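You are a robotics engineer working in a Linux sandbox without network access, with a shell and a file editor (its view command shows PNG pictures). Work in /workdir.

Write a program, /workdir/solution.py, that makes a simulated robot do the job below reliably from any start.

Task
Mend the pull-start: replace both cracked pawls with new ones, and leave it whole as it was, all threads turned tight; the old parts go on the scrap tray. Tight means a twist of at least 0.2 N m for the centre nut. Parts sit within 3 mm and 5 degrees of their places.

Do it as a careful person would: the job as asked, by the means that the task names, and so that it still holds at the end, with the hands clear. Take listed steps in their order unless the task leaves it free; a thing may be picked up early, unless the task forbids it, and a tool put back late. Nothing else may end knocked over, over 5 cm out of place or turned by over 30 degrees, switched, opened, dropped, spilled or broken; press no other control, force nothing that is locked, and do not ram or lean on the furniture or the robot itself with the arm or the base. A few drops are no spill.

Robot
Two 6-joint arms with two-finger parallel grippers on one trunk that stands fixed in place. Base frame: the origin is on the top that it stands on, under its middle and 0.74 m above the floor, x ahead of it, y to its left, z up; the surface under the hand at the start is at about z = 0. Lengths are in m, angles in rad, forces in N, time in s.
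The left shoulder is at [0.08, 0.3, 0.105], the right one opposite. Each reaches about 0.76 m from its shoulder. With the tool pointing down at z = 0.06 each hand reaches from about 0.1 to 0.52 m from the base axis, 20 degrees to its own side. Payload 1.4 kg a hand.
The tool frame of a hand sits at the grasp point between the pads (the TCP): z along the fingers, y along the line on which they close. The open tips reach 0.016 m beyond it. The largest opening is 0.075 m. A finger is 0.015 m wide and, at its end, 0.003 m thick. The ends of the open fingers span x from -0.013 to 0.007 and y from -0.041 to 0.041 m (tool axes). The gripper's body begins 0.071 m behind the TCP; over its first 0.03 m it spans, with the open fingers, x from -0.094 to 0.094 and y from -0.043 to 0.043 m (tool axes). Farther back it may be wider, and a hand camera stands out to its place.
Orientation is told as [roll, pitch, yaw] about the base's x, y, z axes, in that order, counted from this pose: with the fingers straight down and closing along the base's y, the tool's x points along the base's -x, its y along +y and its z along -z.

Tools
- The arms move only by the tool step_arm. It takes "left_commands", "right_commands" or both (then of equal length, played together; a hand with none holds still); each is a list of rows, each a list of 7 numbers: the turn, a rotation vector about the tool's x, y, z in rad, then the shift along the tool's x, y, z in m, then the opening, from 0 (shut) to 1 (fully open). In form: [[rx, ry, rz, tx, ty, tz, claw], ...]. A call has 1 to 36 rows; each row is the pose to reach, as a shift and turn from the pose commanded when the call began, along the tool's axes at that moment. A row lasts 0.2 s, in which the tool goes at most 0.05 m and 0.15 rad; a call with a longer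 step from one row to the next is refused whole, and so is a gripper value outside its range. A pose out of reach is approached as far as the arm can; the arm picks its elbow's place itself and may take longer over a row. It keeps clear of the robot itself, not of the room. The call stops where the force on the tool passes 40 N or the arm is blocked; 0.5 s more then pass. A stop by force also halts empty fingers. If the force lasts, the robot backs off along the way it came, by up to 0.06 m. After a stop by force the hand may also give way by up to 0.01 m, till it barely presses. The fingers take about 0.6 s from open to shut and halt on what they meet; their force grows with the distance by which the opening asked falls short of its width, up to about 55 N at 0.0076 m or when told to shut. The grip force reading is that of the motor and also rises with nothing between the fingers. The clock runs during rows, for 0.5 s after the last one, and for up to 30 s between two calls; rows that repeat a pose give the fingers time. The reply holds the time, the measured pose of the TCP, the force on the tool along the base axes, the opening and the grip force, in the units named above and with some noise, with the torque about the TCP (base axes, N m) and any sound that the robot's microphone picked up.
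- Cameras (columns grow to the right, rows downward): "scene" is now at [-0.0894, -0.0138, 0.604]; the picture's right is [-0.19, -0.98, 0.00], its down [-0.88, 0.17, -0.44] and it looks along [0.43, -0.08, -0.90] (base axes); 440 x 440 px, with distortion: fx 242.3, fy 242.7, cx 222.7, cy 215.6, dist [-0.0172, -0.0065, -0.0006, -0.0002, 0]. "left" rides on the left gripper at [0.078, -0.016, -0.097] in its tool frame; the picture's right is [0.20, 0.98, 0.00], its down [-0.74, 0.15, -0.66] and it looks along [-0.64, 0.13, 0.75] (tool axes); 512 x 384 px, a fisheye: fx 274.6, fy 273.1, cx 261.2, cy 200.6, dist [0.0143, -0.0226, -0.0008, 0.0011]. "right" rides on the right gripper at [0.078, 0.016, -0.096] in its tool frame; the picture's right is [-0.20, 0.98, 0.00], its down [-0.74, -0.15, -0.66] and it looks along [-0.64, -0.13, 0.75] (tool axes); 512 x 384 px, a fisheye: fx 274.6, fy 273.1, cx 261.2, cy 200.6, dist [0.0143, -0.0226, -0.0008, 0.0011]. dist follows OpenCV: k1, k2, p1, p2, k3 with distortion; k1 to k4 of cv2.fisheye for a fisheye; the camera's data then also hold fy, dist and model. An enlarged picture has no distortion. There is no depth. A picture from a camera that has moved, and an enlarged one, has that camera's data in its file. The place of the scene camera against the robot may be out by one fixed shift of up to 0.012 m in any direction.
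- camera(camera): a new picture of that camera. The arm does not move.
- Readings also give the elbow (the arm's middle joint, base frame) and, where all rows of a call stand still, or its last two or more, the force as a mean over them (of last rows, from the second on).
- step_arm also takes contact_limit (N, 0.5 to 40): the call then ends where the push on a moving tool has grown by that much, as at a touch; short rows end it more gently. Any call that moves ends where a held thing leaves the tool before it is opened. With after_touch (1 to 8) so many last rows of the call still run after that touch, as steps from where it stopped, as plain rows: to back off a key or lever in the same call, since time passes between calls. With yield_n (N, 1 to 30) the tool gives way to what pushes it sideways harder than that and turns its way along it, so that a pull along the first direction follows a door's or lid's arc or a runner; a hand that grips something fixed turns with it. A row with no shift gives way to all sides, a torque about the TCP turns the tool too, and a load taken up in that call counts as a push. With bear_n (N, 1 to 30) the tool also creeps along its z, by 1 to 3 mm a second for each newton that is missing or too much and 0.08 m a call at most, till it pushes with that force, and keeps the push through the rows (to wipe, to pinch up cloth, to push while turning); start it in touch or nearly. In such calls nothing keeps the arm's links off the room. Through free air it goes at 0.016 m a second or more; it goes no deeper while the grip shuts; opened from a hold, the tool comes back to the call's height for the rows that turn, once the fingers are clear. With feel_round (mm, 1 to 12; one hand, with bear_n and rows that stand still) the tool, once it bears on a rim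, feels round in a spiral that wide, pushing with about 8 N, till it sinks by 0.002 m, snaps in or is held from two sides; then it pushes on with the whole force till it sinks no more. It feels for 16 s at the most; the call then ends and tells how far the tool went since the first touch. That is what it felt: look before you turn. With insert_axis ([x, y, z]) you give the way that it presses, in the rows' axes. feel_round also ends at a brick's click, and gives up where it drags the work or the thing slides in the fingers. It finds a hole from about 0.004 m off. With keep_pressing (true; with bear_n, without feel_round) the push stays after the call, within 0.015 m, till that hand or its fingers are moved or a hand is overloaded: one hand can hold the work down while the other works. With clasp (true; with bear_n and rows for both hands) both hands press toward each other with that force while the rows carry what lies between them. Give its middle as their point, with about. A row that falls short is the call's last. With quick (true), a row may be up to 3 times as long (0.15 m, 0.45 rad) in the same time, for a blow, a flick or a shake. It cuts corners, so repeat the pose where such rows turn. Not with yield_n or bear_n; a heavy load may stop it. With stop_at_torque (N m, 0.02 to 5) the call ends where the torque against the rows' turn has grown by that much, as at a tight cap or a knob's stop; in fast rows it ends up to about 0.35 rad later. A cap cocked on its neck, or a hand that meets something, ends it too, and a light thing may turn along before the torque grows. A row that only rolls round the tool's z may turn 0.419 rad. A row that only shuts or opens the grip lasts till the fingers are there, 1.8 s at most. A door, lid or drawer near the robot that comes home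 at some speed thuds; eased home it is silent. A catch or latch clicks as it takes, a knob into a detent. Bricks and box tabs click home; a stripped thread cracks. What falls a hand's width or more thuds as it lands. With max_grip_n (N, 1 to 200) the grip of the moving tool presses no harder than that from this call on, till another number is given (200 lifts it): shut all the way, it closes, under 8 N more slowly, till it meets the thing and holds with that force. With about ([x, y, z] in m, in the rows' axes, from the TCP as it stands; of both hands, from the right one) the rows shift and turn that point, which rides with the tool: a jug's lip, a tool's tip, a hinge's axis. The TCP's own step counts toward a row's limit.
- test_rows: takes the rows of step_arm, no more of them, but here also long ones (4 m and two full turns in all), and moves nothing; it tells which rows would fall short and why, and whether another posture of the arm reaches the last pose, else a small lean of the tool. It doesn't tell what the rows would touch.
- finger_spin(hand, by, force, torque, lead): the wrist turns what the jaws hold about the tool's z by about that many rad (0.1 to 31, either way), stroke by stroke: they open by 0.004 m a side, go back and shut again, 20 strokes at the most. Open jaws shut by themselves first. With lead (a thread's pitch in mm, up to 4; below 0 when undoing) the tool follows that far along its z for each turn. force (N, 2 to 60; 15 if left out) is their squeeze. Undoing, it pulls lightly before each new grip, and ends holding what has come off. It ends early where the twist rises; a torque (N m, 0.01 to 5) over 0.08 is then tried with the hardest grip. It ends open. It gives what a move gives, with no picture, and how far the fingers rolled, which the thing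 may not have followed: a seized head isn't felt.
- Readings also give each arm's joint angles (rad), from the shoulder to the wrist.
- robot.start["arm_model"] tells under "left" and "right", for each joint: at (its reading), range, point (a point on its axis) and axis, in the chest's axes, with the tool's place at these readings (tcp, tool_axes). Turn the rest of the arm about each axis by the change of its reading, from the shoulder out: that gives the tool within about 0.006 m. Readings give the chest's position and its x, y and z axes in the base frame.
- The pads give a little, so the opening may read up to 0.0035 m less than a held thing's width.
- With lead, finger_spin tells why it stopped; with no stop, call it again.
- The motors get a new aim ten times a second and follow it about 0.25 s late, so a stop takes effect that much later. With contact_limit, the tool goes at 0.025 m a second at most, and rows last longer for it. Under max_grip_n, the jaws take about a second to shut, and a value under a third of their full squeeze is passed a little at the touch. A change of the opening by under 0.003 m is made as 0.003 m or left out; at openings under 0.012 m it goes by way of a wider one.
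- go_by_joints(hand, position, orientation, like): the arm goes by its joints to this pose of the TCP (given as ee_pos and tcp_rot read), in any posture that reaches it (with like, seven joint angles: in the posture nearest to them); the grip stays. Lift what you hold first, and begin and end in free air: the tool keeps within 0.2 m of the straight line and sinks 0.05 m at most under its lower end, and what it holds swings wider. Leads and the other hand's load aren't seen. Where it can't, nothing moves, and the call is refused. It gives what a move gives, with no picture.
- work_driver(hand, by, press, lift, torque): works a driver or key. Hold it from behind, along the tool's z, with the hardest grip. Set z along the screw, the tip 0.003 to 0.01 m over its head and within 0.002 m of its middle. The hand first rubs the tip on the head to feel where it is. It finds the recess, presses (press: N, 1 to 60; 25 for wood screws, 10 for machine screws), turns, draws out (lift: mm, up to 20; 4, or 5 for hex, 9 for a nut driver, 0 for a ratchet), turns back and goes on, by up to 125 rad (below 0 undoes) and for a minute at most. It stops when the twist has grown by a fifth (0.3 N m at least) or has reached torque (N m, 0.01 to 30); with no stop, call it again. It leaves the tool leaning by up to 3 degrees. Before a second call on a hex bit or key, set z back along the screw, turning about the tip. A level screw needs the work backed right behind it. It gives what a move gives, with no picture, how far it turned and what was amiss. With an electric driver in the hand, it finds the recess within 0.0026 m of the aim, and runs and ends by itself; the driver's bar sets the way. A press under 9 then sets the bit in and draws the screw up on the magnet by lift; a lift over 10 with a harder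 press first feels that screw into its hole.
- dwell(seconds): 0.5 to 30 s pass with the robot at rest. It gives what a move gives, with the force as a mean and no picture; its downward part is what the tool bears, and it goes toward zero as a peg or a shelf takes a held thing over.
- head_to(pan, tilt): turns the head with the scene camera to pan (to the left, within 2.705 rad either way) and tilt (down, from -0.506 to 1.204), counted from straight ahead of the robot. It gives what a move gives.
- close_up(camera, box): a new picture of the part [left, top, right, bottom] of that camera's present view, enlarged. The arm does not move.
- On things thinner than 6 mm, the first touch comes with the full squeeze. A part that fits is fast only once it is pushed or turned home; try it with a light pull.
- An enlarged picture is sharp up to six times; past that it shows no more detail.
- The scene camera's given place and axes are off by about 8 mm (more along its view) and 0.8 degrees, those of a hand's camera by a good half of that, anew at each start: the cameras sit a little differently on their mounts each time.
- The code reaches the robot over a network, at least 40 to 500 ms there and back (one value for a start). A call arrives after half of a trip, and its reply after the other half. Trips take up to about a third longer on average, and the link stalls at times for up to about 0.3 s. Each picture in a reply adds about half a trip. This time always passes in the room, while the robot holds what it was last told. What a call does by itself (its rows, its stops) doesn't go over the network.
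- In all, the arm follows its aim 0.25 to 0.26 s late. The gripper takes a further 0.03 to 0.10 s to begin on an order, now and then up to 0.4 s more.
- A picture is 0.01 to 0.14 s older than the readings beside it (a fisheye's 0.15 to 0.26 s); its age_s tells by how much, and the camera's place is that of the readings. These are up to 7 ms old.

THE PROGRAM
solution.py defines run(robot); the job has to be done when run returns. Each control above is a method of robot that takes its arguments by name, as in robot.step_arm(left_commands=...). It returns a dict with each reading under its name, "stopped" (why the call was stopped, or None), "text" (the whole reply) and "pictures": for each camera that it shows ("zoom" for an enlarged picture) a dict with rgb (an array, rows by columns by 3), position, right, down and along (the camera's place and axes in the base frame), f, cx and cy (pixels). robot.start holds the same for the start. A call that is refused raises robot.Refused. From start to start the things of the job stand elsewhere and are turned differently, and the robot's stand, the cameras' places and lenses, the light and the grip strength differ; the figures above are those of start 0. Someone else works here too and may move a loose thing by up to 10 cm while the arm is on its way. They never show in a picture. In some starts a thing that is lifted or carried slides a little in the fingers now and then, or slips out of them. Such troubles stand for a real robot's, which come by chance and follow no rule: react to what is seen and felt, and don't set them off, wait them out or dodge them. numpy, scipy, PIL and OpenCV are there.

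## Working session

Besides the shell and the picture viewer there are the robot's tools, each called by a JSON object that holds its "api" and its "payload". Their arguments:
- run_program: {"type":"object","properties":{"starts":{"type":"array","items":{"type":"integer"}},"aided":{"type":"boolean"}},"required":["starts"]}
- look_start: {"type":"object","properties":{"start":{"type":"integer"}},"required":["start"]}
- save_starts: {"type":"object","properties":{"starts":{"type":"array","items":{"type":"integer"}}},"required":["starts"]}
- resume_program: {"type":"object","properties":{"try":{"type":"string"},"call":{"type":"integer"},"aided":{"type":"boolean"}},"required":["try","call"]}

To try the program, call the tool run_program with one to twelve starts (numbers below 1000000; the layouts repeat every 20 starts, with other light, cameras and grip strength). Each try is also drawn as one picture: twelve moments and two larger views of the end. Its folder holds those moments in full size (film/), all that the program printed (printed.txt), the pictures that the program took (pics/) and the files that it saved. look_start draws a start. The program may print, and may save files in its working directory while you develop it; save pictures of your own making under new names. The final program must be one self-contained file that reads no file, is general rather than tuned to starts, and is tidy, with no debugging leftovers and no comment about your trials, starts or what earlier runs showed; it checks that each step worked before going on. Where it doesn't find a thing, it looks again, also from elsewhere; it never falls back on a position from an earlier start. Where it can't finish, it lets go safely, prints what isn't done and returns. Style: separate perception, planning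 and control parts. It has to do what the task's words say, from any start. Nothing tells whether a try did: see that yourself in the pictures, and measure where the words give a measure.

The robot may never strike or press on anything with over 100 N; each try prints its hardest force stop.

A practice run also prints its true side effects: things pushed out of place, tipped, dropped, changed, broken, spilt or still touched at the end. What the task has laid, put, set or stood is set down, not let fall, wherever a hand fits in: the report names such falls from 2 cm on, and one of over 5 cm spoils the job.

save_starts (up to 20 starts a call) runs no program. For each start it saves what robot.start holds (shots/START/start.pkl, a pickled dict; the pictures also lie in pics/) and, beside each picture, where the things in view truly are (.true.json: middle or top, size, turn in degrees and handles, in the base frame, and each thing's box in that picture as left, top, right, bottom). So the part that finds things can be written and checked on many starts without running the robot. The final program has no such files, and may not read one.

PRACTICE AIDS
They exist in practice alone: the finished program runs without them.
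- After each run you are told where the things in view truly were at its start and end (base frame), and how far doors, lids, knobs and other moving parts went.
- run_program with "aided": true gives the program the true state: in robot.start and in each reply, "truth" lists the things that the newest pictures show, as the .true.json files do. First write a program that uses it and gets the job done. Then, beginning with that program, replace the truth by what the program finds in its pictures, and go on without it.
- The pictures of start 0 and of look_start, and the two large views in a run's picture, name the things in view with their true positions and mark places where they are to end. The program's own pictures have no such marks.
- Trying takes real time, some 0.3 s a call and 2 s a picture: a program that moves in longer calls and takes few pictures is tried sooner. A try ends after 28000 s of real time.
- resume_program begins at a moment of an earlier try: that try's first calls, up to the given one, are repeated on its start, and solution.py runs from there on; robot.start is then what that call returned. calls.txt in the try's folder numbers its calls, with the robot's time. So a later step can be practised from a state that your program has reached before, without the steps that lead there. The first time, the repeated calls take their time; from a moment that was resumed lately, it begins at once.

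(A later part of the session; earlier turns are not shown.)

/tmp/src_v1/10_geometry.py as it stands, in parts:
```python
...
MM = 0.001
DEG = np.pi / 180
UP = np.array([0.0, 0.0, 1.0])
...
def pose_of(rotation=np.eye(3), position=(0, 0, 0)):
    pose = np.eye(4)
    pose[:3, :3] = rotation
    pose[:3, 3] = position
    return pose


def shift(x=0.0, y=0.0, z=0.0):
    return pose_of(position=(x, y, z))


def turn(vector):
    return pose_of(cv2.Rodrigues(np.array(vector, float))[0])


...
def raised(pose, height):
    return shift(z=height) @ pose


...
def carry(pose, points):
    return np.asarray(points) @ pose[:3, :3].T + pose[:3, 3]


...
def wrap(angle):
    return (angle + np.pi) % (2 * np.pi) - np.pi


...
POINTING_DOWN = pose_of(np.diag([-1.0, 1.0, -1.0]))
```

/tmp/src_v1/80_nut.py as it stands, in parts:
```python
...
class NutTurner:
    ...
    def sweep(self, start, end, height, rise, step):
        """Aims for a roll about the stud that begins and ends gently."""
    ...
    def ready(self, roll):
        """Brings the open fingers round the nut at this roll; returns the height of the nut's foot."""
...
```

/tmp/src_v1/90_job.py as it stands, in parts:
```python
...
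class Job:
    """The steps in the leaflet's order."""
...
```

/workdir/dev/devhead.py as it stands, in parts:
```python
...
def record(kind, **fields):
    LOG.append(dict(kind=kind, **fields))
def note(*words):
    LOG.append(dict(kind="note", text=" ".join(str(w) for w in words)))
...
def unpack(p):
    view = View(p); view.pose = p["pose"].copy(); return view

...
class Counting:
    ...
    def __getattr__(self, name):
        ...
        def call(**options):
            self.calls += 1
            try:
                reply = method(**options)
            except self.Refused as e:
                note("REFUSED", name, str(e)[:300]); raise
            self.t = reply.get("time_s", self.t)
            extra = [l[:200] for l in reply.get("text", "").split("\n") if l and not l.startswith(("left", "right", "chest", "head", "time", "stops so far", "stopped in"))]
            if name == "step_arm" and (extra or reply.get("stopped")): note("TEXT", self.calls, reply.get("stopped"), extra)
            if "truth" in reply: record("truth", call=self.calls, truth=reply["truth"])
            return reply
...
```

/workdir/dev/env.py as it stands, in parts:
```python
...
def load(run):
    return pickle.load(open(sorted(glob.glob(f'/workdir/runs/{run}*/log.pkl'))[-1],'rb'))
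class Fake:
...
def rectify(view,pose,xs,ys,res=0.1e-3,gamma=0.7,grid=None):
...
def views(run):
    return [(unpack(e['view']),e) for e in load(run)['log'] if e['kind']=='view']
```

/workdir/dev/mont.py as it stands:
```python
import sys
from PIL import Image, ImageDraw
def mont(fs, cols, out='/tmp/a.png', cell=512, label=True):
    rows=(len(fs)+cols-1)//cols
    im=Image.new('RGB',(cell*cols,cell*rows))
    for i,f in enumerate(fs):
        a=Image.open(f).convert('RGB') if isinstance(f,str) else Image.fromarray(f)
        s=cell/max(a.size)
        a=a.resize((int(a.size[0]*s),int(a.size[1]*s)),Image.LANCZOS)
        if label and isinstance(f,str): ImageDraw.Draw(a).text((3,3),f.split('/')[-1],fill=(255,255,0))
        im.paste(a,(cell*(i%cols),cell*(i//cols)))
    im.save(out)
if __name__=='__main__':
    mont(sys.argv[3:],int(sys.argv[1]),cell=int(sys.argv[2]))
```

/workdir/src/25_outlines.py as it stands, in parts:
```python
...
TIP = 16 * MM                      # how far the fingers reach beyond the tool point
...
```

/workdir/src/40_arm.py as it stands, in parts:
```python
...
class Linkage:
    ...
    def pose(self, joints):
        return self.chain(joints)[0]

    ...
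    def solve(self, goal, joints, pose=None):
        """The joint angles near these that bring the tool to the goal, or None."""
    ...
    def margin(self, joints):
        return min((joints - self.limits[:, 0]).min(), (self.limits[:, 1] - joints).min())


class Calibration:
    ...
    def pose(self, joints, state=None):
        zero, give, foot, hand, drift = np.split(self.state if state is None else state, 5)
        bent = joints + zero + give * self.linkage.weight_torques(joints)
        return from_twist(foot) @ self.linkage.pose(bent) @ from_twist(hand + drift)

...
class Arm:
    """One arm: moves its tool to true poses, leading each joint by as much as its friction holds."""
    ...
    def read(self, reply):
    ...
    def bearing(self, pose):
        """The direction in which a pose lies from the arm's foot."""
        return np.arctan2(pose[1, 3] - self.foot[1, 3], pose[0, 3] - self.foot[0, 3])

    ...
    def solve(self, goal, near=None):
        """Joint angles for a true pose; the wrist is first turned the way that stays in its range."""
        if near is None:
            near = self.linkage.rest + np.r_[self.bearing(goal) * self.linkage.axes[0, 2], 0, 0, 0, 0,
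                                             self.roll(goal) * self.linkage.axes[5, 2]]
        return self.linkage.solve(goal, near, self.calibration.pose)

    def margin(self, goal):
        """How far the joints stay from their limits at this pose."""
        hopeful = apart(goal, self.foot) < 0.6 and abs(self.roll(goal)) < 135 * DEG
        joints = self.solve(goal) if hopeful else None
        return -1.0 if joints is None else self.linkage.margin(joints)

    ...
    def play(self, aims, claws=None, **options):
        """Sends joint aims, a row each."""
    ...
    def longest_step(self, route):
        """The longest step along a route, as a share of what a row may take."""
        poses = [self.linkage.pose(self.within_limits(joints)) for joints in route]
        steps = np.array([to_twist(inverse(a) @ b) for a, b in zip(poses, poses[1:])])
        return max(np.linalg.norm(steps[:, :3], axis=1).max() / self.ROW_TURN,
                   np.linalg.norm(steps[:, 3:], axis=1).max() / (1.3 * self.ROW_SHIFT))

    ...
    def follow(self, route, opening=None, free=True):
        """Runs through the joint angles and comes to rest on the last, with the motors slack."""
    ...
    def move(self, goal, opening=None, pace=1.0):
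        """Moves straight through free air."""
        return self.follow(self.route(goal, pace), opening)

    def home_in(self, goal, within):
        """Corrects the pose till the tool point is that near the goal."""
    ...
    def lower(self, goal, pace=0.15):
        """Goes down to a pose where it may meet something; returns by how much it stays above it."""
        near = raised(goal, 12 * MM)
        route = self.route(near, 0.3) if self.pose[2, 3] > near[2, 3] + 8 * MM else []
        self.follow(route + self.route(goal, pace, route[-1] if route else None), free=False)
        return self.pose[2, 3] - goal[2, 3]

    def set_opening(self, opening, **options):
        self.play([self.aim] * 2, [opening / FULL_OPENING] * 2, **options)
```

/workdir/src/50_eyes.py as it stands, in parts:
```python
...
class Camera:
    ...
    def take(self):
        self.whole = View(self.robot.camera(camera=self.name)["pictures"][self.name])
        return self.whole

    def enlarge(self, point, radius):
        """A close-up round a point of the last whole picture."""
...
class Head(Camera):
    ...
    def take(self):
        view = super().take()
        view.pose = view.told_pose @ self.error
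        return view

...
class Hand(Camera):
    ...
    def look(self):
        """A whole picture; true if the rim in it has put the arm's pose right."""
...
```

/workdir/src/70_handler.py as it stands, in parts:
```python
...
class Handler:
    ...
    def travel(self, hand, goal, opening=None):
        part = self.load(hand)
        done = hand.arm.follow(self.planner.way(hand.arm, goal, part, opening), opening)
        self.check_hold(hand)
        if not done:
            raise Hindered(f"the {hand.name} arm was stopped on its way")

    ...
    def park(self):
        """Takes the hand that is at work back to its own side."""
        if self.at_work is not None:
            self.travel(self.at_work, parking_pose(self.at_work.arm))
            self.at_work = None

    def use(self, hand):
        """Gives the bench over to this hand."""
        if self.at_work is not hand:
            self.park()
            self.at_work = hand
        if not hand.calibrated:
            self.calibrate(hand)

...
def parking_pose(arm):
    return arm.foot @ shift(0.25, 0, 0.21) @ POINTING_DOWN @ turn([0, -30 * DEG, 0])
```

View /tmp/a.png

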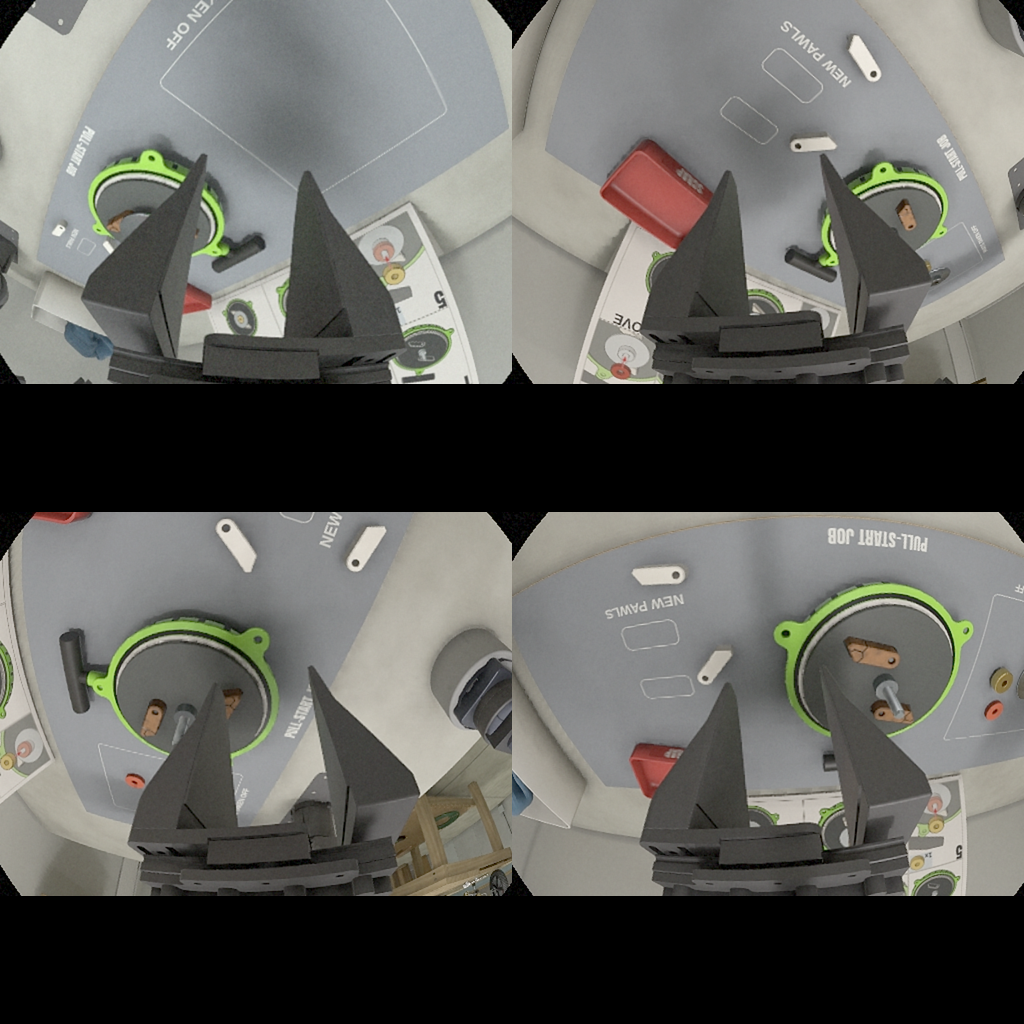

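```bash
cd /workdir && cat > exp/hold.py <<'E'
K = np.array([70, 70, 70, 10, 10, 7.5])
def tr(arm):
    d = {t['name']: t for t in arm.reply.get('truth', [])}
    h, n = d.get('pull-start'), d.get('centre nut')
    return (h and h['yaw'], n and n['yaw'], n and n['centre'])
def joint_move(arm, end):
    n = int(arm.longest_step([arm.joints, end]) * 1.3) + 2
    arm.follow([arm.joints + (end - arm.joints) * (k + 1) / n for k in range(n)])
def photo(job):
    arm = job.arms[1]; q = arm.joints.copy()
    base = shift(0.36, -0.16, 0.28) @ turn(UP * 25 * DEG) @ POINTING_DOWN @ turn([0, -65 * DEG, 0])
    for roll in (90, 0):
        end = arm.solve(base @ turn(UP * roll * DEG), q + np.eye(6)[5] * -roll * DEG)
        if end is None: note("no photo", roll); continue
        joint_move(arm, end)
        job.head.take(); job.head.enlarge(carry(arm.pose, (0, 0, -0.11)), 0.17)
        record("photo", pose=arm.pose)
    joint_move(arm, q)
LEAN = 40 * DEG
def hold(job):
    h = job.handler; hand = h.hands[1]; arm = hand.arm; housing = job.bench.housing
    h.use(hand)
    def tool():
        return housing.pose @ turn(UP * 60 * DEG) @ shift(-0.0833, 0, 0.0206) @ POINTING_DOWN @ turn([0, -LEAN, 0]) @ shift(z=-TIP)
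    note("margin", arm.margin(tool()), "camera", carry(tool(), (0.078, 0.016, -0.096)))
    h.travel(hand, raised(tool(), 0.07), 0.034); hand.look()
    arm.move(raised(tool(), 0.03), pace=0.4); hand.look()
    note("rest", arm.lower(tool()) / MM, arm.force)
    arm.home_in(tool(), 1 * MM)
    hand.take(); hand.whole.pose = arm.pose @ arm.mount; hand.enlarge(arm.pose[:3, 3], 0.04)
    arm.set_opening(0, max_grip_n=40)
    note("lug", arm.opening / MM, arm.force, arm.reply["right_grasp_force"], tr(arm))
    hand.take(); hand.whole.pose = arm.pose @ arm.mount; hand.enlarge(arm.pose[:3, 3], 0.04)
    housing.touched = True
    h.at_work = None
def tighten(job):
    t = job.turner; right = job.arms[1]
    def stroke(way, step, **options):
        mid = wrap(-30 * DEG - job.arms[0].bearing(t.housing.pose))
        height = t.ready(mid - way * 20 * DEG); arm = t.hand.arm
        arm.set_opening(0, max_grip_n=200)
        note("gripped", arm.opening / MM, arm.reply["left_grasp_force"], tr(arm))
        edges = np.linspace(mid - way * 20 * DEG, mid + way * 20 * DEG, 2 if options else 9)
        for a, b in zip(edges, edges[1:]):
            aims = t.sweep(a, b, height, 0, step)
            done = arm.play(aims + aims[-1:] * 5, **options)
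            note("S", way, options, "roll", round((arm.roll(arm.pose) - mid) / DEG, 1), "F", arm.force, "M", arm.moment, "RF", np.array(arm.reply["right_ft_force"]), round(arm.opening / MM, 1), tr(arm), str(arm.reply["stopped"])[:60])
            if not done: break
        t.housing.touched = True
    stroke(1, 0.05)
    job.head.take(); job.head.enlarge(carry(t.housing.pose, (0, -0.03, 0.12)), 0.2)
    for torque in (0.15, 0.15, 0.25, 0.25, 0.35, 0.35):
        stroke(-1, 0.03, stop_at_torque=torque)
    stroke(-1, 0.05); stroke(-1, 0.05); stroke(1, 0.05)
    t.hand.arm.set_opening(t.OPEN); job.handler.park()
    right.read(t.hand.arm.reply); right.set_opening(0.034); right.move(raised(right.pose, 0.04), pace=0.3)
    job.handler.at_work = job.handler.hands[1]
def warm(job): job.handler.use(job.handler.hands[0])
Job.steps = lambda job: [("stock", job.take_stock), ("photo", lambda: photo(job)), ("warm", lambda: warm(job)), ("hold", lambda: hold(job)), ("tighten", lambda: tighten(job))]
E
python3 dev/build.py exp/hold.py; python3 - <<'E'
exec(open('/workdir/dev/env.py').read())
for n,(x,y) in {0:(.265,.1),5:(.265,.05),3:(.315,.05),2:(.265,.15),12:(.315,.15)}.items():
    arm=Arm(Fake(pickle.load(open(f'/workdir/shots/{n}/start.pkl','rb'))),'right')
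    for lean in (30,40,50):
        t=shift(x,y)@ turn(UP * 60 * DEG) @ shift(-0.0833, 0, 0.0206) @ POINTING_DOWN @ turn([0, -lean*DEG, 0]) @ shift(z=-TIP)
        print(n,lean,round(arm.margin(t),2),round(arm.margin(raised(t,.07)),2),carry(t,(0.078,0.016,-0.096))*1000)
base = shift(0.36, -0.16, 0.28) @ turn(UP * 25 * DEG) @ POINTING_DOWN @ turn([0, -65 * DEG, 0])
q=arm.solve(parking_pose(arm))
for roll in (90,0): print(arm.solve(base @ turn(UP * roll * DEG), q + np.eye(6)[5] * -roll * DEG))
print(arm.linkage.limits.T)
E
```

```text
2015 lines
0 30 0.94 0.88 [147.72 -71.14  78.59]
0 40 0.73 0.93 [143.62 -78.23  56.26]
0 50 0.53 0.73 [141.53 -81.86  32.84]
5 30 0.77 0.87 [ 147.72 -121.14   78.59]
5 40 0.57 0.79 [ 143.62 -128.23   56.26]
5 50 0.38 0.6 [ 141.53 -131.86   32.84]
3 30 0.88 0.88 [ 197.72 -121.14   78.59]
3 40 0.67 0.88 [ 193.62 -128.23   56.26]
3 50 0.48 0.69 [ 191.53 -131.86   32.84]
2 30 1.13 0.86 [147.72 -21.14  78.59]
2 40 0.91 1.1 [143.62 -28.23  56.26]
2 50 0.71 0.89 [141.53 -31.86  32.84]
12 30 1.11 0.84 [197.72 -21.14  78.59]
12 40 1.0 1.13 [193.62 -28.23  56.26]
12 50 0.79 0.96 [191.53 -31.86  32.84]
[ 0.2  -0.59  2.15  0.41  1.35  1.47]
[ 0.44 -0.5   1.95  0.51  1.57  0.  ]
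[[-2.58 -1.54  0.03 -1.54  0.03 -2.06]
 [ 3.02  2.06  3.05  1.54  3.11  2.06]]
```

{"api": "run_program", "payload": {"starts": [0,2,3], "aided": true}}

```text
start 0: the program ran to its end; ended at 249 s after 149 calls; force stops 0; side effects: none; picture: runs/011_start0/film.png
truly, at the start (base frame, m): white pawl middle [0.255, -0.03, 0.017], turned 138.0 degrees; white pawl middle [0.175, -0.058, 0.017], turned -99.0 degrees; pawl retainer middle [0.265, 0.1, 0.059], turned -90.0 degrees; friction washer middle [0.265, 0.1, 0.068], turned -90.0 degrees; centre nut middle [0.265, 0.1, 0.079], turned -90.0 degrees; cracked pawl middle [0.236, 0.086, 0.047], turned -105.0 degrees; cracked pawl middle [0.294, 0.114, 0.047], turned 75.0 degrees; scrap tray middle [0.405, -0.101, 0.024], turned -102.0 degrees; blue t-shirt middle [0.326, -0.417, 0.05], its own corners (two of the hem, then the upper outer ends) [[0.369, -0.318, 0.006], [0.35, -0.35, 0.005], [0.286, -0.32, 0.034], [0.301, -0.32, 0.008]], the middle of its top edge [0.305, -0.475, 0.082], 12% lying open; washing basket middle [0.32, -0.42, 0.045], turned 0.0 degrees; pull-start job board middle [0.3, 0.1, 0.005], turned -90.0 degrees; pull-start middle [0.291, 0.1, 0.046], turned -90.0 degrees; pull-start leaflet middle [0.576, 0.096, 0.133], turned -89.0 degrees
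truly, at the end (base frame, m): white pawl middle [0.255, -0.03, 0.017], turned 138.0 degrees; white pawl middle [0.175, -0.058, 0.017], turned -99.0 degrees; pawl retainer middle [0.281, 0.093, 0.059], turned -116.0 degrees; friction washer middle [0.281, 0.093, 0.068], turned -116.0 degrees; centre nut middle [0.281, 0.093, 0.079], turned -146.0 degrees; cracked pawl middle [0.25, 0.092, 0.047], turned -130.0 degrees; cracked pawl middle [0.313, 0.093, 0.047], turned 50.0 degrees; scrap tray middle [0.405, -0.101, 0.024], turned -102.0 degrees; blue t-shirt middle [0.326, -0.417, 0.05], its own corners (two of the hem, then the upper outer ends) [[0.369, -0.318, 0.006], [0.35, -0.35, 0.005], [0.286, -0.32, 0.034], [0.301, -0.32, 0.008]], the middle of its top edge [0.305, -0.475, 0.082], 12% lying open; washing basket middle [0.32, -0.42, 0.045], turned 0.0 degrees; pull-start middle [0.305, 0.082, 0.046], turned -115.0 degrees; pull-start job board middle [0.3, 0.1, 0.005], turned -90.0 degrees; pull-start leaflet middle [0.576, 0.096, 0.133], turned -89.0 degrees
Both pawls are replaced and the nut is tight.

start 2: the program ran to its end; ended at 308 s after 171 calls; force stops 0; side effects: none; picture: runs/011_start2/film.png
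truly, at the start (base frame, m): white pawl middle [0.16, -0.026, 0.017], turned -49.0 degrees; white pawl middle [0.166, -0.073, 0.017], turned 176.0 degrees; pawl retainer middle [0.265, 0.15, 0.059], turned -90.0 degrees; friction washer middle [0.265, 0.15, 0.068], turned -90.0 degrees; centre nut middle [0.265, 0.15, 0.079], turned -90.0 degrees; cracked pawl middle [0.236, 0.136, 0.047], turned -105.0 degrees; cracked pawl middle [0.294, 0.164, 0.047], turned 75.0 degrees; scrap tray middle [0.382, -0.046, 0.024], turned 45.0 degrees; blue t-shirt middle [0.326, -0.367, 0.05], its own corners (two of the hem, then the upper outer ends) [[0.369, -0.268, 0.006], [0.35, -0.3, 0.005], [0.286, -0.27, 0.035], [0.301, -0.27, 0.008]], the middle of its top edge [0.304, -0.426, 0.082], 12% lying open; washing basket middle [0.32, -0.37, 0.045], turned 0.0 degrees; pull-start job board middle [0.3, 0.15, 0.005], turned -90.0 degrees; pull-start middle [0.291, 0.15, 0.046], turned -90.0 degrees; pull-start leaflet middle [0.584, 0.147, 0.133], turned -92.0 degrees
truly, at the end (base frame, m): white pawl middle [0.16, -0.026, 0.017], turned -49.0 degrees; white pawl middle [0.166, -0.073, 0.017], turned 176.0 degrees; pawl retainer middle [0.282, 0.144, 0.059], turned -122.0 degrees; friction washer middle [0.282, 0.144, 0.068], turned -123.0 degrees; centre nut middle [0.282, 0.144, 0.079], turned -154.0 degrees; cracked pawl middle [0.25, 0.148, 0.047], turned -138.0 degrees; cracked pawl middle [0.313, 0.14, 0.047], turned 43.0 degrees; scrap tray middle [0.382, -0.046, 0.024], turned 45.0 degrees; blue t-shirt middle [0.326, -0.367, 0.05], its own corners (two of the hem, then the upper outer ends) [[0.369, -0.268, 0.006], [0.35, -0.3, 0.005], [0.286, -0.27, 0.034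], [0.301, -0.27, 0.008]], the middle of its top edge [0.304, -0.426, 0.082], 12% lying open; washing basket middle [0.32, -0.37, 0.045], turned 0.0 degrees; pull-start middle [0.304, 0.13, 0.046], turned -122.0 degrees; pull-start job board middle [0.3, 0.15, 0.005], turned -90.0 degrees; pull-start leaflet middle [0.584, 0.147, 0.133], turned -92.0 degrees
Both pawls are replaced and the nut is tight.

start 3: the program ran to its end; ended at 243 s after 170 calls; force stops 0; side effects: none; picture: runs/011_start3/film.png
truly, at the start (base frame, m): white pawl middle [0.308, -0.179, 0.017], turned -21.0 degrees; white pawl middle [0.211, -0.153, 0.017], turned 78.0 degrees; pawl retainer middle [0.315, 0.05, 0.059], turned -90.0 degrees; centre nut middle [0.315, 0.05, 0.079], turned -90.0 degrees; cracked pawl middle [0.286, 0.036, 0.047], turned -105.0 degrees; cracked pawl middle [0.344, 0.064, 0.047], turned 75.0 degrees; scrap tray middle [0.411, -0.147, 0.024], turned 95.0 degrees; blue t-shirt middle [0.376, -0.467, 0.05], its own corners (two of the hem, then the upper outer ends) [[0.419, -0.368, 0.006], [0.4, -0.4, 0.005], [0.336, -0.37, 0.034], [0.351, -0.37, 0.008]], the middle of its top edge [0.355, -0.525, 0.082], 12% lying open; washing basket middle [0.37, -0.47, 0.045], turned 0.0 degrees; pull-start middle [0.341, 0.05, 0.046], turned -90.0 degrees; pull-start job board middle [0.35, 0.05, 0.005], turned -90.0 degrees; pull-start leaflet middle [0.638, 0.019, 0.133], turned -90.0 degrees
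truly, at the end (base frame, m): white pawl middle [0.308, -0.179, 0.017], turned -21.0 degrees; white pawl middle [0.211, -0.153, 0.017], turned 78.0 degrees; pawl retainer middle [0.332, 0.041, 0.059], turned -124.0 degrees; friction washer middle [0.332, 0.041, 0.068], turned -125.0 degrees; centre nut middle [0.332, 0.041, 0.079], turned -154.0 degrees; cracked pawl middle [0.3, 0.045, 0.047], turned -139.0 degrees; cracked pawl middle [0.363, 0.036, 0.047], turned 41.0 degrees; scrap tray middle [0.411, -0.147, 0.024], turned 95.0 degrees; blue t-shirt middle [0.376, -0.467, 0.05], its own corners (two of the hem, then the upper outer ends) [[0.419, -0.368, 0.006], [0.4, -0.4, 0.005], [0.336, -0.37, 0.034], [0.351, -0.37, 0.008]], the middle of its top edge [0.355, -0.525, 0.082], 12% lying open; washing basket middle [0.37, -0.47, 0.045], turned 0.0 degrees; pull-start middle [0.353, 0.026, 0.046], turned -124.0 degrees; pull-start job board middle [0.35, 0.05, 0.005], turned -90.0 degrees
Both pawls are replaced and the nut is tight.
```

```bash
cd /workdir; for s in 0; do echo $s; awk '/STEP 3/,0' runs/011_start$s/notes.txt | grep -v "home\|TEXT\|fingers" | sed 's/  */ /g; s/stopped in //; s/(left hand): the torque grew.*//; s/stop_at_torque//' | cut -c1-190; done;  python3 - <<'E'
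exec(open('/workdir/dev/env.py').read())
V=views('011_start0')
S=[v for v,e in V if e['name']=='scene']; R=[v for v,e in V if e['name']=='right' and 'joints' not in e]
P=[e['pose'] for e in load('011_start0')['log'] if e['kind']=='photo']
big=[v for v in S if True]
print(len(S),len(R))
L=load('011_start0')['log']; ph=[unpack(L[i-1]['view']) for i,e in enumerate(L) if e['kind']=='photo']
g=lambda v:(255*(v.rgb/255)**0.55).astype(np.uint8)
a=rectify(ph[0],P[0]@pose_of(np.array([[1,0,0],[0,0,-1],[0,1,0.]])),(-.14,.14),(-.25,.03),0.55e-3,0.5,0.02)
b=rectify(ph[1],P[1]@shift(-.044)@pose_of(np.array([[0,0,1],[1,0,0],[0,1,0.]])),(-.14,.14),(-.25,.03),0.55e-3,0.5,0.02)
mont([a,b,g(R[-2]),g(R[-1]),g(S[-1])],3)
E
```

```text
0
== STEP 3 hold call 29 t 43.3 13:45:48
rim right 52.7 116 0.91 [ 0.32 -1.13 1.51 1.08 -3.5 -4.96]
rim right 9.2 154 0.98 [0.17 0.33 0.09 0.32 0.99 0.87]
rim right 3.4 77 0.91 [-0. 0.35 -0.08 -0.05 1.42 -1.09]
rim right 3.6 171 1.0 [-0.05 0.05 -0.03 0.5 -0. -0.37]
margin 0.7236666780869947 camera [ 0.15 -0.08 0.06]
rim right 8.4 120 0.92 [ 0.06 -0.62 -0.47 -3.51 -0.18 1.56]
rim right 2.2 98 0.88 [-0.55 0.14 -0.88 0.62 -2.06 0.01]
rest -1.547910266104069 [ 1.5 0.5 -0.9]
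lug 20.5 [ 0. 1.1 -0.4] 33.0 (-90.0, -90.0, [0.265, 0.1, 0.079])
== STEP 4 tighten call 54 t 81.0 13:46:49
rim left 11.7 204 0.97 [ 0.05 -0.07 -0.49 -0. -0.06 -0.19]
 nut at [-0.08 -0.1 -0.28 0.11 71.52] 1.0 housing [-0.49 0.03 0.13]
rim left 1.6 194 0.97 [ 0.08 -0. 0.02 0.11 0.15 0.04]
 nut at [-0.08 -0.06 -0.06 0.33 71.5 ] 1.0 housing [-0.49 0.03 0.13]
gripped 26.1 54.6 (-91.0, -91.0, [0.265, 0.101, 0.079])
S 1 {} roll -15.6 F [-1.1 0.9 0.3] M [-0.1 0.01 -0.09] RF [ 0.1 -0.1 -0.2] 26.1 (-91.0, -86.0, [0.265, 0.1, 0.079]) None
S 1 {} roll -10.5 F [-0.5 -0.4 -0.1] M [-0.15 0.01 -0.07] RF [ 0.9 0.2 -0.9] 26.1 (-91.0, -81.0, [0.265, 0.1, 0.079]) None
S 1 {} roll -5.4 F [ 2.2 -2. 2.4] M [-0.01 0.1 -0.01] RF [-0.4 0.4 -0.8] 26.1 (-91.0, -76.0, [0.265, 0.1, 0.079]) None
S 1 {} roll -0.6 F [ 2.6 -1. 1.9] M [-0.04 0.14 -0.07] RF [-0.9 -0.3 -0.2] 26.1 (-91.0, -71.0, [0.265, 0.1, 0.079]) None
S 1 {} roll 5.0 F [ 2.1 -2.9 0.6] M [ 0.21 0.05 -0.07] RF [-0.8 0.5 -0.1] 26.1 (-91.0, -65.0, [0.265, 0.1, 0.079]) None
S 1 {} roll 9.8 F [ 0.6 -0.8 1.1] M [-0.1 -0.09 -0.04] RF [ 0.8 0.3 -0.2] 26.1 (-91.0, -60.0, [0.265, 0.1, 0.079]) None
S 1 {} roll 14.7 F [ 2.9 -1.8 3.1] M [ 0.21 0.12 -0.12] RF [-0.7 -0.3 -0.3] 26.1 (-91.0, -55.0, [0.265, 0.1, 0.079]) None
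S 1 {} roll 19.7 F [ 1.6 -1.8 2.6] M [ 0.11 0. -0.05] RF [-0.6 -0.3 0.7] 26.1 (-91.0, -50.0, [0.265, 0.1, 0.079]) None
rim left 12.9 203 0.95 [-0.04 0.12 -0.23 -0.12 0.38 -0.15]
 nut at [ 0.12 -0.13 -0.36 -0.09 71.7 ] 0.99 housing [-0.73 -0.04 -0.28]
gripped 26.1 54.3 (-91.0, -49.0, [0.265, 0.1, 0.079])
S -1 {'': 0.15} roll -19.4 F [ 0. -1. 2.8] M [-0.02 0.01 0.07] RF [-0.4 -1. -0.7] 25.7 (-91.0, -87.0, [0.265, 0.1, 0.079]) None
rim left 13.0 205 0.96 [ 0.02 0.16 0.21 0.83 -1.24 -0.01]
 nut at [ 0.08 -0.11 -0.26 -0.11 71.55] 0.98 housing [-0.51 1.13 0.8 ]
gripped 26.1 55.0 (-91.0, -87.0, [0.265, 0.101, 0.079])
S -1 {'': 0.15} roll 2.1 F [ 0.1 -0.6 -0.9] M [ 0.03 0.04 -0.04] RF [-0.5 -0.6 1.3] 25.7 (-91.0, -101.0, [0.265, 0.101, 0.079]) row 13 
rim left 13.0 208 0.95 [ 0.06 0.12 0.04 0.15 -0.66 -0.15]
 nut at [ 0.08 -0.12 -0.25 -0.17 71.34] 0.99 housing [-0.47 1.51 1.47]
gripped 26.7 55.2 (-91.0, -101.0, [0.265, 0.101, 0.079])
S -1 {'': 0.25} roll 19.6 F [1.4 0. 0.2] M [ 0.01 0.09 -0.1 ] RF [-0.6 -1.7 -0.3] 26.7 (-91.0, -101.0, [0.266, 0.101, 0.079]) row 3 
rim left 12.8 204 0.96 [ 0.04 -0.01 -0.5 0.01 0.23 0.19]
 nut at [ 0.13 -0.07 -0.17 -0.13 71.45] 0.98 housing [-0.97 1.47 1.28]
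gripped 26.7 55.0 (-91.0, -101.0, [0.266, 0.101, 0.079])
S -1 {'': 0.25} roll 19.6 F [-0.5 -0.4 0. ] M [-0.03 -0.13 -0.1 ] RF [ 0.3 -1.1 -0.5] 26.7 (-91.0, -103.0, [0.266, 0.101, 0.079]) row 4 
rim left 12.9 203 0.95 [ 0.04 0.1 -0. 0.72 0.04 -0.09]
 nut at [ 0.12 -0.12 -0.27 -0.15 71.29] 1.0 housing [-0.98 2.28 1.15]
gripped 26.7 55.0 (-91.0, -102.0, [0.266, 0.101, 0.079])
S -1 {'': 0.35} roll 2.3 F [ 1. -0.2 -0.8] M [ 0.03 -0.01 -0.06] RF [-0.1 -1. 2. ] 26.7 (-97.0, -119.0, [0.27, 0.099, 0.079]) row 14 
rim left 12.9 159 0.78 [-0.01 0.05 3.2 4.18 1.36 0.11]
 nut at [ 0.08 -0.11 -0.28 -0.08 71.41] 0.99 housing [ 2.22 6.24 -0.65]
gripped 25.7 54.9 (-97.0, -119.0, [0.27, 0.099, 0.079])
S -1 {'': 0.35} roll 17.4 F [ 0.3 -0.3 -0.2] M [-0.01 -0.03 -0.02] RF [-0.4 -1.4 1.8] 25.7 (-97.0, -120.0, [0.271, 0.099, 0.079]) row 5 
rim left 12.9 168 0.79 [-0.03 -0.04 -0.59 0.62 0.2 -0.11]
 nut at [ 0.05 -0.16 -0.26 -0.12 71.31] 0.98 housing [ 1.63 6.77 -0.97]
gripped 25.7 55.5 (-97.0, -120.0, [0.271, 0.099, 0.079])
S -1 {} roll 16.9 F [-1.9 0.2 -0.2] M [ 0.07 -0.03 0.29] RF [-0.6 -1. -0.6] 25.7 (-97.0, -120.0, [0.271, 0.099, 0.079]) None
S -1 {} roll 12.7 F [-0.8 -0.1 0.3] M [0.17 0.13 0.43] RF [-0.9 0.8 0.5] 25.7 (-100.0, -124.0, [0.273, 0.098, 0.079]) None
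S -1 {} roll 8.5 F [ 0.2 1.7 -0.1] M [0.01 0.17 0.52] RF [-0.6 1.5 -0.2] 25.7 (-102.0, -128.0, [0.274, 0.096, 0.079]) None
S -1 {} roll 3.9 F [0.2 0.9 0.5] M [-0.01 0.29 0.58] RF [-0.9 -0.3 0.4] 25.7 (-104.0, -132.0, [0.275, 0.096, 0.079]) None
S -1 {} roll -1.0 F [-0.1 0.7 0.6] M [0.09 0.15 0.59] RF [-1.1 1.5 -0.3] 25.7 (-107.0, -137.0, [0.277, 0.094, 0.079]) None
S -1 {} roll -9.3 F [0.1 0.7 0. ] M [-0.09 0.18 0.24] RF [-2.1 1. 1.7] 25.7 (-113.0, -145.0, [0.28, 0.094, 0.079]) row 7 (right hand): the held thing left the tool;
rim left 11.9 148 0.68 [ 0. -0.13 0.01 9.59 2.33 -0.03]
 nut at [ 0.03 -0.03 -0.11 0.02 71.73] 1.0 housing [ 1.65 15.7 -4.78]
rim left 1.4 145 0.67 [-0.03 -0.11 0. 0.06 0.45 -0.05]
 nut at [ 0.1 -0.13 -0.27 -0.17 71.44] 0.99 housing [ 1.65 15.7 -4.78]
gripped 26.4 55.0 (-114.0, -145.0, [0.28, 0.094, 0.079])
S -1 {} roll 15.9 F [-1.9 1.8 -0.6] M [-0.07 -0.02 0.12] RF [-0.1 -0.5 0.9] 26.4 (-117.0, -149.0, [0.28, 0.095, 0.079]) None
S -1 {} roll 10.8 F [-0.7 3.1 0. ] M [-0.06 0. 0.11] RF [-0.2 0.3 -0.3] 26.4 (-122.0, -154.0, [0.28, 0.096, 0.079]) None
S -1 {} roll 5.8 F [-0.5 1.9 0.1] M [-0.04 -0.03 0.18] RF [-0.3 0.5 -0.6] 26.4 (-127.0, -159.0, [0.28, 0.096, 0.079]) None
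S -1 {} roll 1.0 F [-2.4 1.9 -0.5] M [-0.05 -0.03 0.16] RF [ 1. -0.9 0.1] 26.4 (-132.0, -163.0, [0.28, 0.095, 0.079]) None
S -1 {} roll -3.8 F [0.5 1.5 0.1] M [-0.04 0.01 0.16] RF [-0.2 -0.4 0.2] 26.4 (-137.0, -168.0, [0.28, 0.095, 0.079]) None
S -1 {} roll -9.4 F [-0.5 2.5 0.5] M [-0.05 0.09 0.14] RF [-0.3 -0.5 -0.7] 26.4 (-143.0, -174.0, [0.281, 0.096, 0.079]) None
S -1 {} roll -14.1 F [ 1. -0.3 0.8] M [-0.01 0.06 0.21] RF [-0.2 0.2 -0.1] 26.4 (-148.0, -179.0, [0.281, 0.095, 0.079]) None
S -1 {} roll -19.0 F [ 2.3 -0.3 -0.7] M [0. 0.11 0.13] RF [0. 0.1 0.9] 26.4 (-153.0, 176.0, [0.28, 0.095, 0.079]) None
rim left 12.9 148 0.76 [-0.05 -0.02 -2.52 0.42 1.52 -0.15]
 nut at [-0.02 -0.14 -0.32 0.18 71.58] 1.0 housing [-0.87 14.67 -6.13]
gripped 26.7 54.6 (-153.0, 176.0, [0.28, 0.094, 0.079])
S 1 {} roll -15.9 F [-1.8 1.7 1. ] M [-0.03 -0.11 -0.14] RF [-0.2 0.1 -0.1] 26.7 (-148.0, -180.0, [0.28, 0.094, 0.079]) None
S 1 {} roll -10.7 F [ 0.5 0.1 -1.3] M [ 0.06 0.08 -0.15] RF [0. 0.9 0.7] 26.7 (-143.0, -174.0, [0.28, 0.094, 0.079]) None
S 1 {} roll -5.5 F [ 2.7 -1.4 -0.1] M [ 0. 0.07 -0.13] RF [ 0.2 -0.1 -0.7] 26.7 (-139.0, -170.0, [0.279, 0.094, 0.079]) None
S 1 {} roll -0.8 F [ 1.2 -1.6 0.9] M [ 0.14 -0.02 -0.14] RF [ 0.5 0.7 -0.2] 26.7 (-134.0, -165.0, [0.279, 0.093, 0.079]) None
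S 1 {} roll 4.0 F [ 1.8 -1.3 1.1] M [ 0.08 0.04 -0.14] RF [ 0.2 0.1 -0.5] 26.7 (-129.0, -160.0, [0.28, 0.094, 0.079]) None
S 1 {} roll 9.3 F [ 2.2 -1.8 0.5] M [ 0.07 0. -0.11] RF [-0.3 0.4 0.1] 26.4 (-124.0, -155.0, [0.28, 0.093, 0.079]) None
S 1 {} roll 14.0 F [ 2. -1.3 0.6] M [-0.11 0. -0.1 ] RF [ 0.6 -0.1 -0.4] 26.4 (-120.0, -150.0, [0.281, 0.092, 0.079]) None
S 1 {} roll 18.9 F [ 1.6 -1.7 2.5] M [ 0.13 -0.01 -0.11] RF [-0.3 0.1 0.5] 26.4 (-115.0, -146.0, [0.281, 0.093, 0.079]) None
== END call 149 t 248.8 13:56:57
10 3
```

View /tmp/a.png

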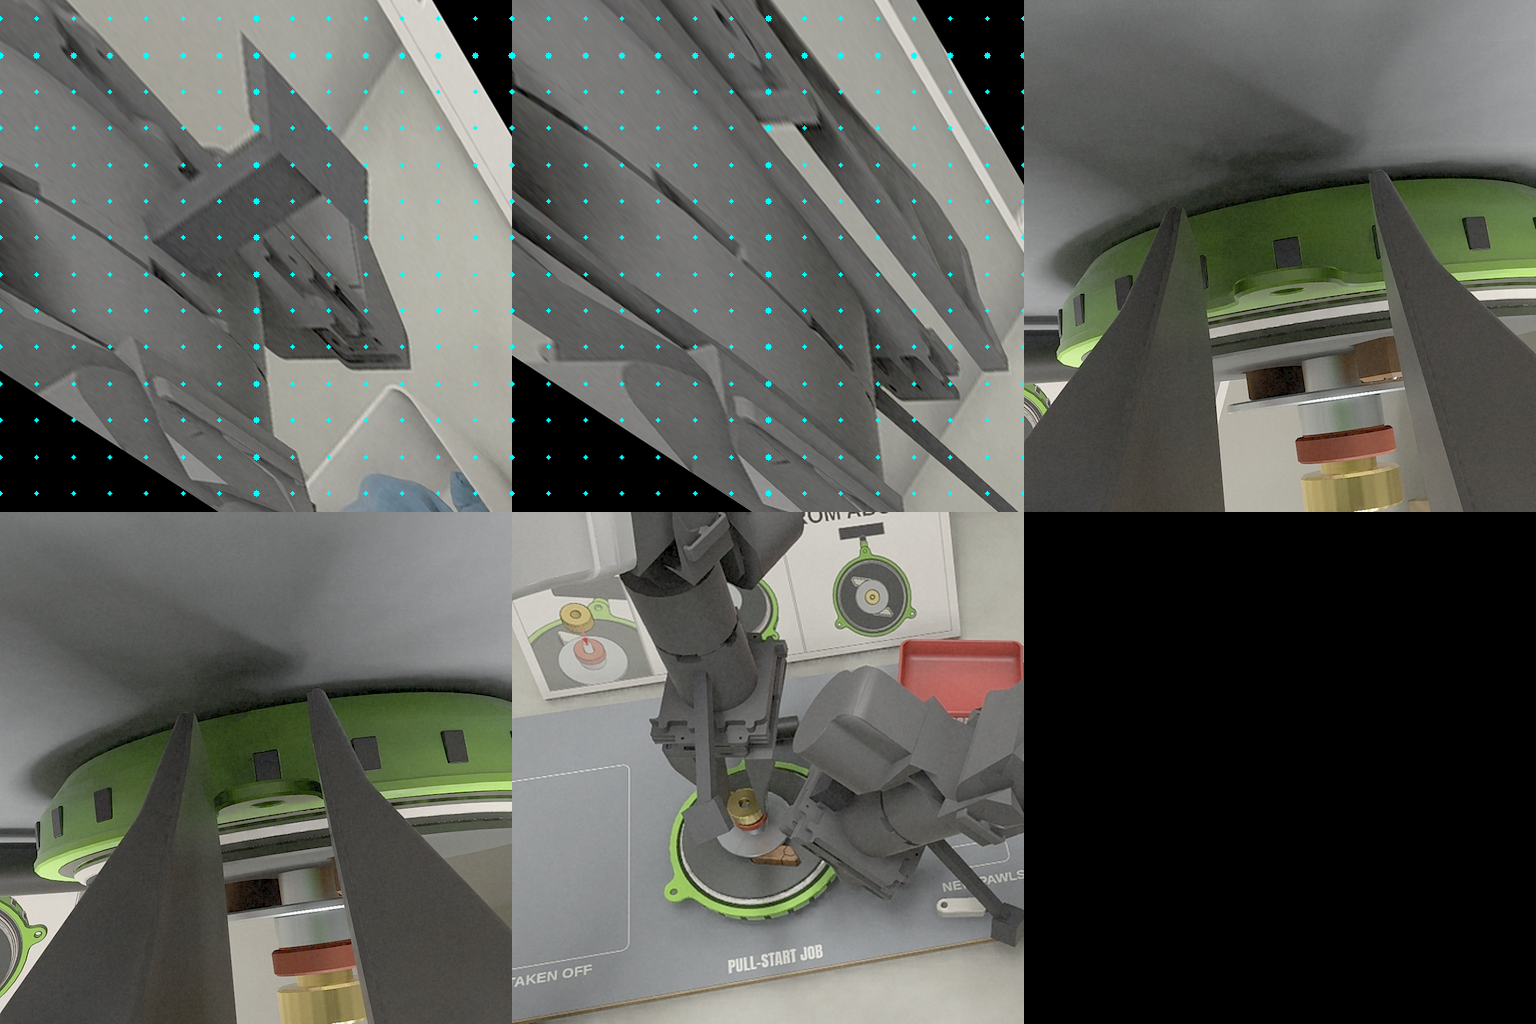

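```bash
cd /workdir && for s in 2 3; do echo $s; grep "^S \|^lug\|^rest" runs/011_start$s/notes.txt | sed 's/  */ /g; s/stopped in //; s/(left hand): the torque grew.*//; s/stop_at_torque//; s/RF \[[^]]*\]//' | cut -c1-150 | sed -n '1,2p;11,24p'; done; python3 - <<'E'
exec(open('/workdir/dev/env.py').read())
for run in ('009_start9','009_start4','009_start15','009_start5','009_start2'):
    L=load(run)['log']; last=None; step=0; out=[]
    for e in L:
        if e['kind']=='snapshot': step=e['number']
        if e['kind']=='note': txt=e['text']
        if e['kind']=='truth' and step<12:
            d={t['name']:t for t in e['truth']}
            if 'pull-start' in d:
                y=d['pull-start']['yaw']; c=np.array(d['pull-start']['centre'])
                if last is None: last=(y,c)
                if abs(y-last[0])>=2 or np.abs(c-last[1]).max()>0.003: out.append(f"s{step}c{e['call']}:{y:.0f}({(c-last[1])[:2]*1000})"); last=(y,c)
    print(run,*out)
E
```

```text
2
rest 0.7712452245825924 [-0.1 -0.7 0.2]
lug 20.400000000000002 [ 0.5 -1.2 -0.3] 36.7 (-90.0, -90.0, [0.266, 0.151, 0.079])
S -1 {'': 0.15} roll -19.6 F [ 2.7 -0.8 2.3] M [-0.09 0.06 0.09]  25.6 (-90.0, -87.0, [0.266, 0.151, 0.079]) None
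S -1 {'': 0.15} roll -10.6 F [ 0.5 -0.2 0.4] M [-0.09 0.05 0. ]  25.6 (-93.0, -112.0, [0.267, 0.151, 0.079]) row 21 
S -1 {'': 0.25} roll 19.8 F [ 0.6 -0.4 0.2] M [-0.06 0. -0.01]  26.4 (-93.0, -112.0, [0.267, 0.151, 0.079]) row 4 
S -1 {'': 0.25} roll 18.4 F [ 0. -1.4 1.1] M [ 0.06 0.03 -0.09]  26.4 (-94.0, -114.0, [0.268, 0.151, 0.079]) row 4 
S -1 {'': 0.35} roll 19.2 F [ 0.7 -0.7 -0.4] M [-0.02 0.09 0. ]  26.0 (-95.0, -115.0, [0.268, 0.151, 0.079]) row 4 
S -1 {'': 0.35} roll 17.4 F [-0.2 -0.3 -0.5] M [0.03 0.11 0.02]  26.0 (-98.0, -118.0, [0.27, 0.15, 0.079]) row 5 
S -1 {} roll 17.2 F [-1.4 0.9 0.4] M [0.06 0.06 0.29]  25.6 (-99.0, -120.0, [0.271, 0.149, 0.079]) None
S -1 {} roll 13.1 F [-0.7 1.3 -0.6] M [0.07 0.12 0.41]  25.6 (-100.0, -124.0, [0.271, 0.149, 0.079]) None
S -1 {} roll 8.4 F [-0.5 1.1 0. ] M [0.12 0.06 0.45]  26.0 (-101.0, -127.0, [0.273, 0.148, 0.079]) None
S -1 {} roll 3.7 F [-0.8 -0.1 0.2] M [0.09 0.03 0.55]  26.0 (-103.0, -131.0, [0.273, 0.148, 0.079]) None
S -1 {} roll -0.7 F [-1. 0.2 0.2] M [0.06 0.13 0.57]  26.0 (-105.0, -135.0, [0.275, 0.147, 0.079]) None
S -1 {} roll -5.8 F [ 1.9 -3.1 0.3] M [ 0.22 -0.01 0.57]  26.0 (-108.0, -140.0, [0.276, 0.145, 0.079]) None
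S -1 {} roll -14.1 F [ 1.6 -0.1 -1. ] M [-0.1 0.16 0.1 ]  26.0 (-116.0, -148.0, [0.28, 0.144, 0.079]) row 5 (right hand): the held thing left the tool
S -1 {} roll 15.0 F [-1.6 2.6 1. ] M [ 0. -0.11 0.13]  26.4 (-120.0, -153.0, [0.28, 0.146, 0.079]) None
3
rest -0.33200011077548497 [ 0.2 -0.4 1.2]
lug 20.6 [-0.1 1.3 0.1] 36.7 (-90.0, -90.0, [0.315, 0.05, 0.079])
S -1 {'': 0.15} roll 13.9 F [0.5 0.1 0.4] M [ 0.23 0.17 -0.03]  25.9 (-90.0, -54.0, [0.315, 0.05, 0.079]) row 5 
S -1 {'': 0.15} roll -17.0 F [ 0.5 -0.8 -0.4] M [-0.01 -0.02 -0.01]  26.6 (-90.0, -92.0, [0.315, 0.05, 0.079]) row 24 
S -1 {'': 0.25} roll -3.1 F [0.6 0.4 0.1] M [ 0.08 0.04 -0.04]  25.5 (-90.0, -105.0, [0.315, 0.05, 0.079]) row 17 
S -1 {'': 0.25} roll 19.3 F [ 1. -0.4 0. ] M [-0.08 0.06 -0.02]  26.6 (-92.0, -106.0, [0.317, 0.05, 0.079]) row 3 
S -1 {'': 0.35} roll 12.6 F [0.9 0. 0.7] M [ 0.14 0.04 -0.05]  26.6 (-94.0, -114.0, [0.318, 0.05, 0.079]) row 8 
S -1 {'': 0.35} roll 11.7 F [1.1 0. 0.1] M [-0.09 0.07 0.01]  25.9 (-99.0, -122.0, [0.322, 0.048, 0.079]) row 9 
S -1 {} roll 16.2 F [-2. 1.5 0.9] M [0.1 0.09 0.18]  25.5 (-99.0, -122.0, [0.322, 0.048, 0.079]) None
S -1 {} roll 13.1 F [-0.6 0.6 -0.4] M [0.15 0.16 0.42]  25.5 (-100.0, -123.0, [0.322, 0.048, 0.079]) None
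S -1 {} roll 8.5 F [-4.4 3.6 -0.5] M [0.01 0.06 0.58]  25.5 (-102.0, -128.0, [0.324, 0.047, 0.079]) None
S -1 {} roll 3.6 F [-1.2 2. -0.5] M [0.1 0.22 0.53]  25.5 (-104.0, -132.0, [0.325, 0.045, 0.079]) None
S -1 {} roll -1.4 F [-1.4 0.9 0.4] M [0.13 0.14 0.59]  25.5 (-107.0, -136.0, [0.327, 0.044, 0.079]) None
S -1 {} roll -9.4 F [0.6 0.6 0.7] M [-0.12 0.1 0.11]  25.5 (-114.0, -144.0, [0.331, 0.044, 0.079]) row 5 (right hand): the held thing left the tool;
S -1 {} roll 15.6 F [-2. 3.1 -0.5] M [-0.15 0.12 0.14]  26.2 (-119.0, -149.0, [0.332, 0.043, 0.079]) None
S -1 {} roll 10.8 F [-2. 1.9 0.2] M [-0.04 0.02 0.15]  26.2 (-124.0, -154.0, [0.331, 0.043, 0.079]) None
009_start9 s1c31:-88([1. 2.]) s1c57:-86([-1.  0.]) s1c64:-77([4. 5.]) s1c85:-75([-1.  2.])
009_start4 s1c42:-86([0. 1.]) s1c57:-84([1. 1.])
009_start15 s1c35:-88([0. 1.]) s1c45:-86([0. 1.]) s1c74:-84([0. 2.])
009_start5 s1c44:-88([0. 0.]) s1c73:-86([ 2. -1.])
009_start2 s1c86:-90([-1.  3.]) s11c301:-90([-3.  2.])
```

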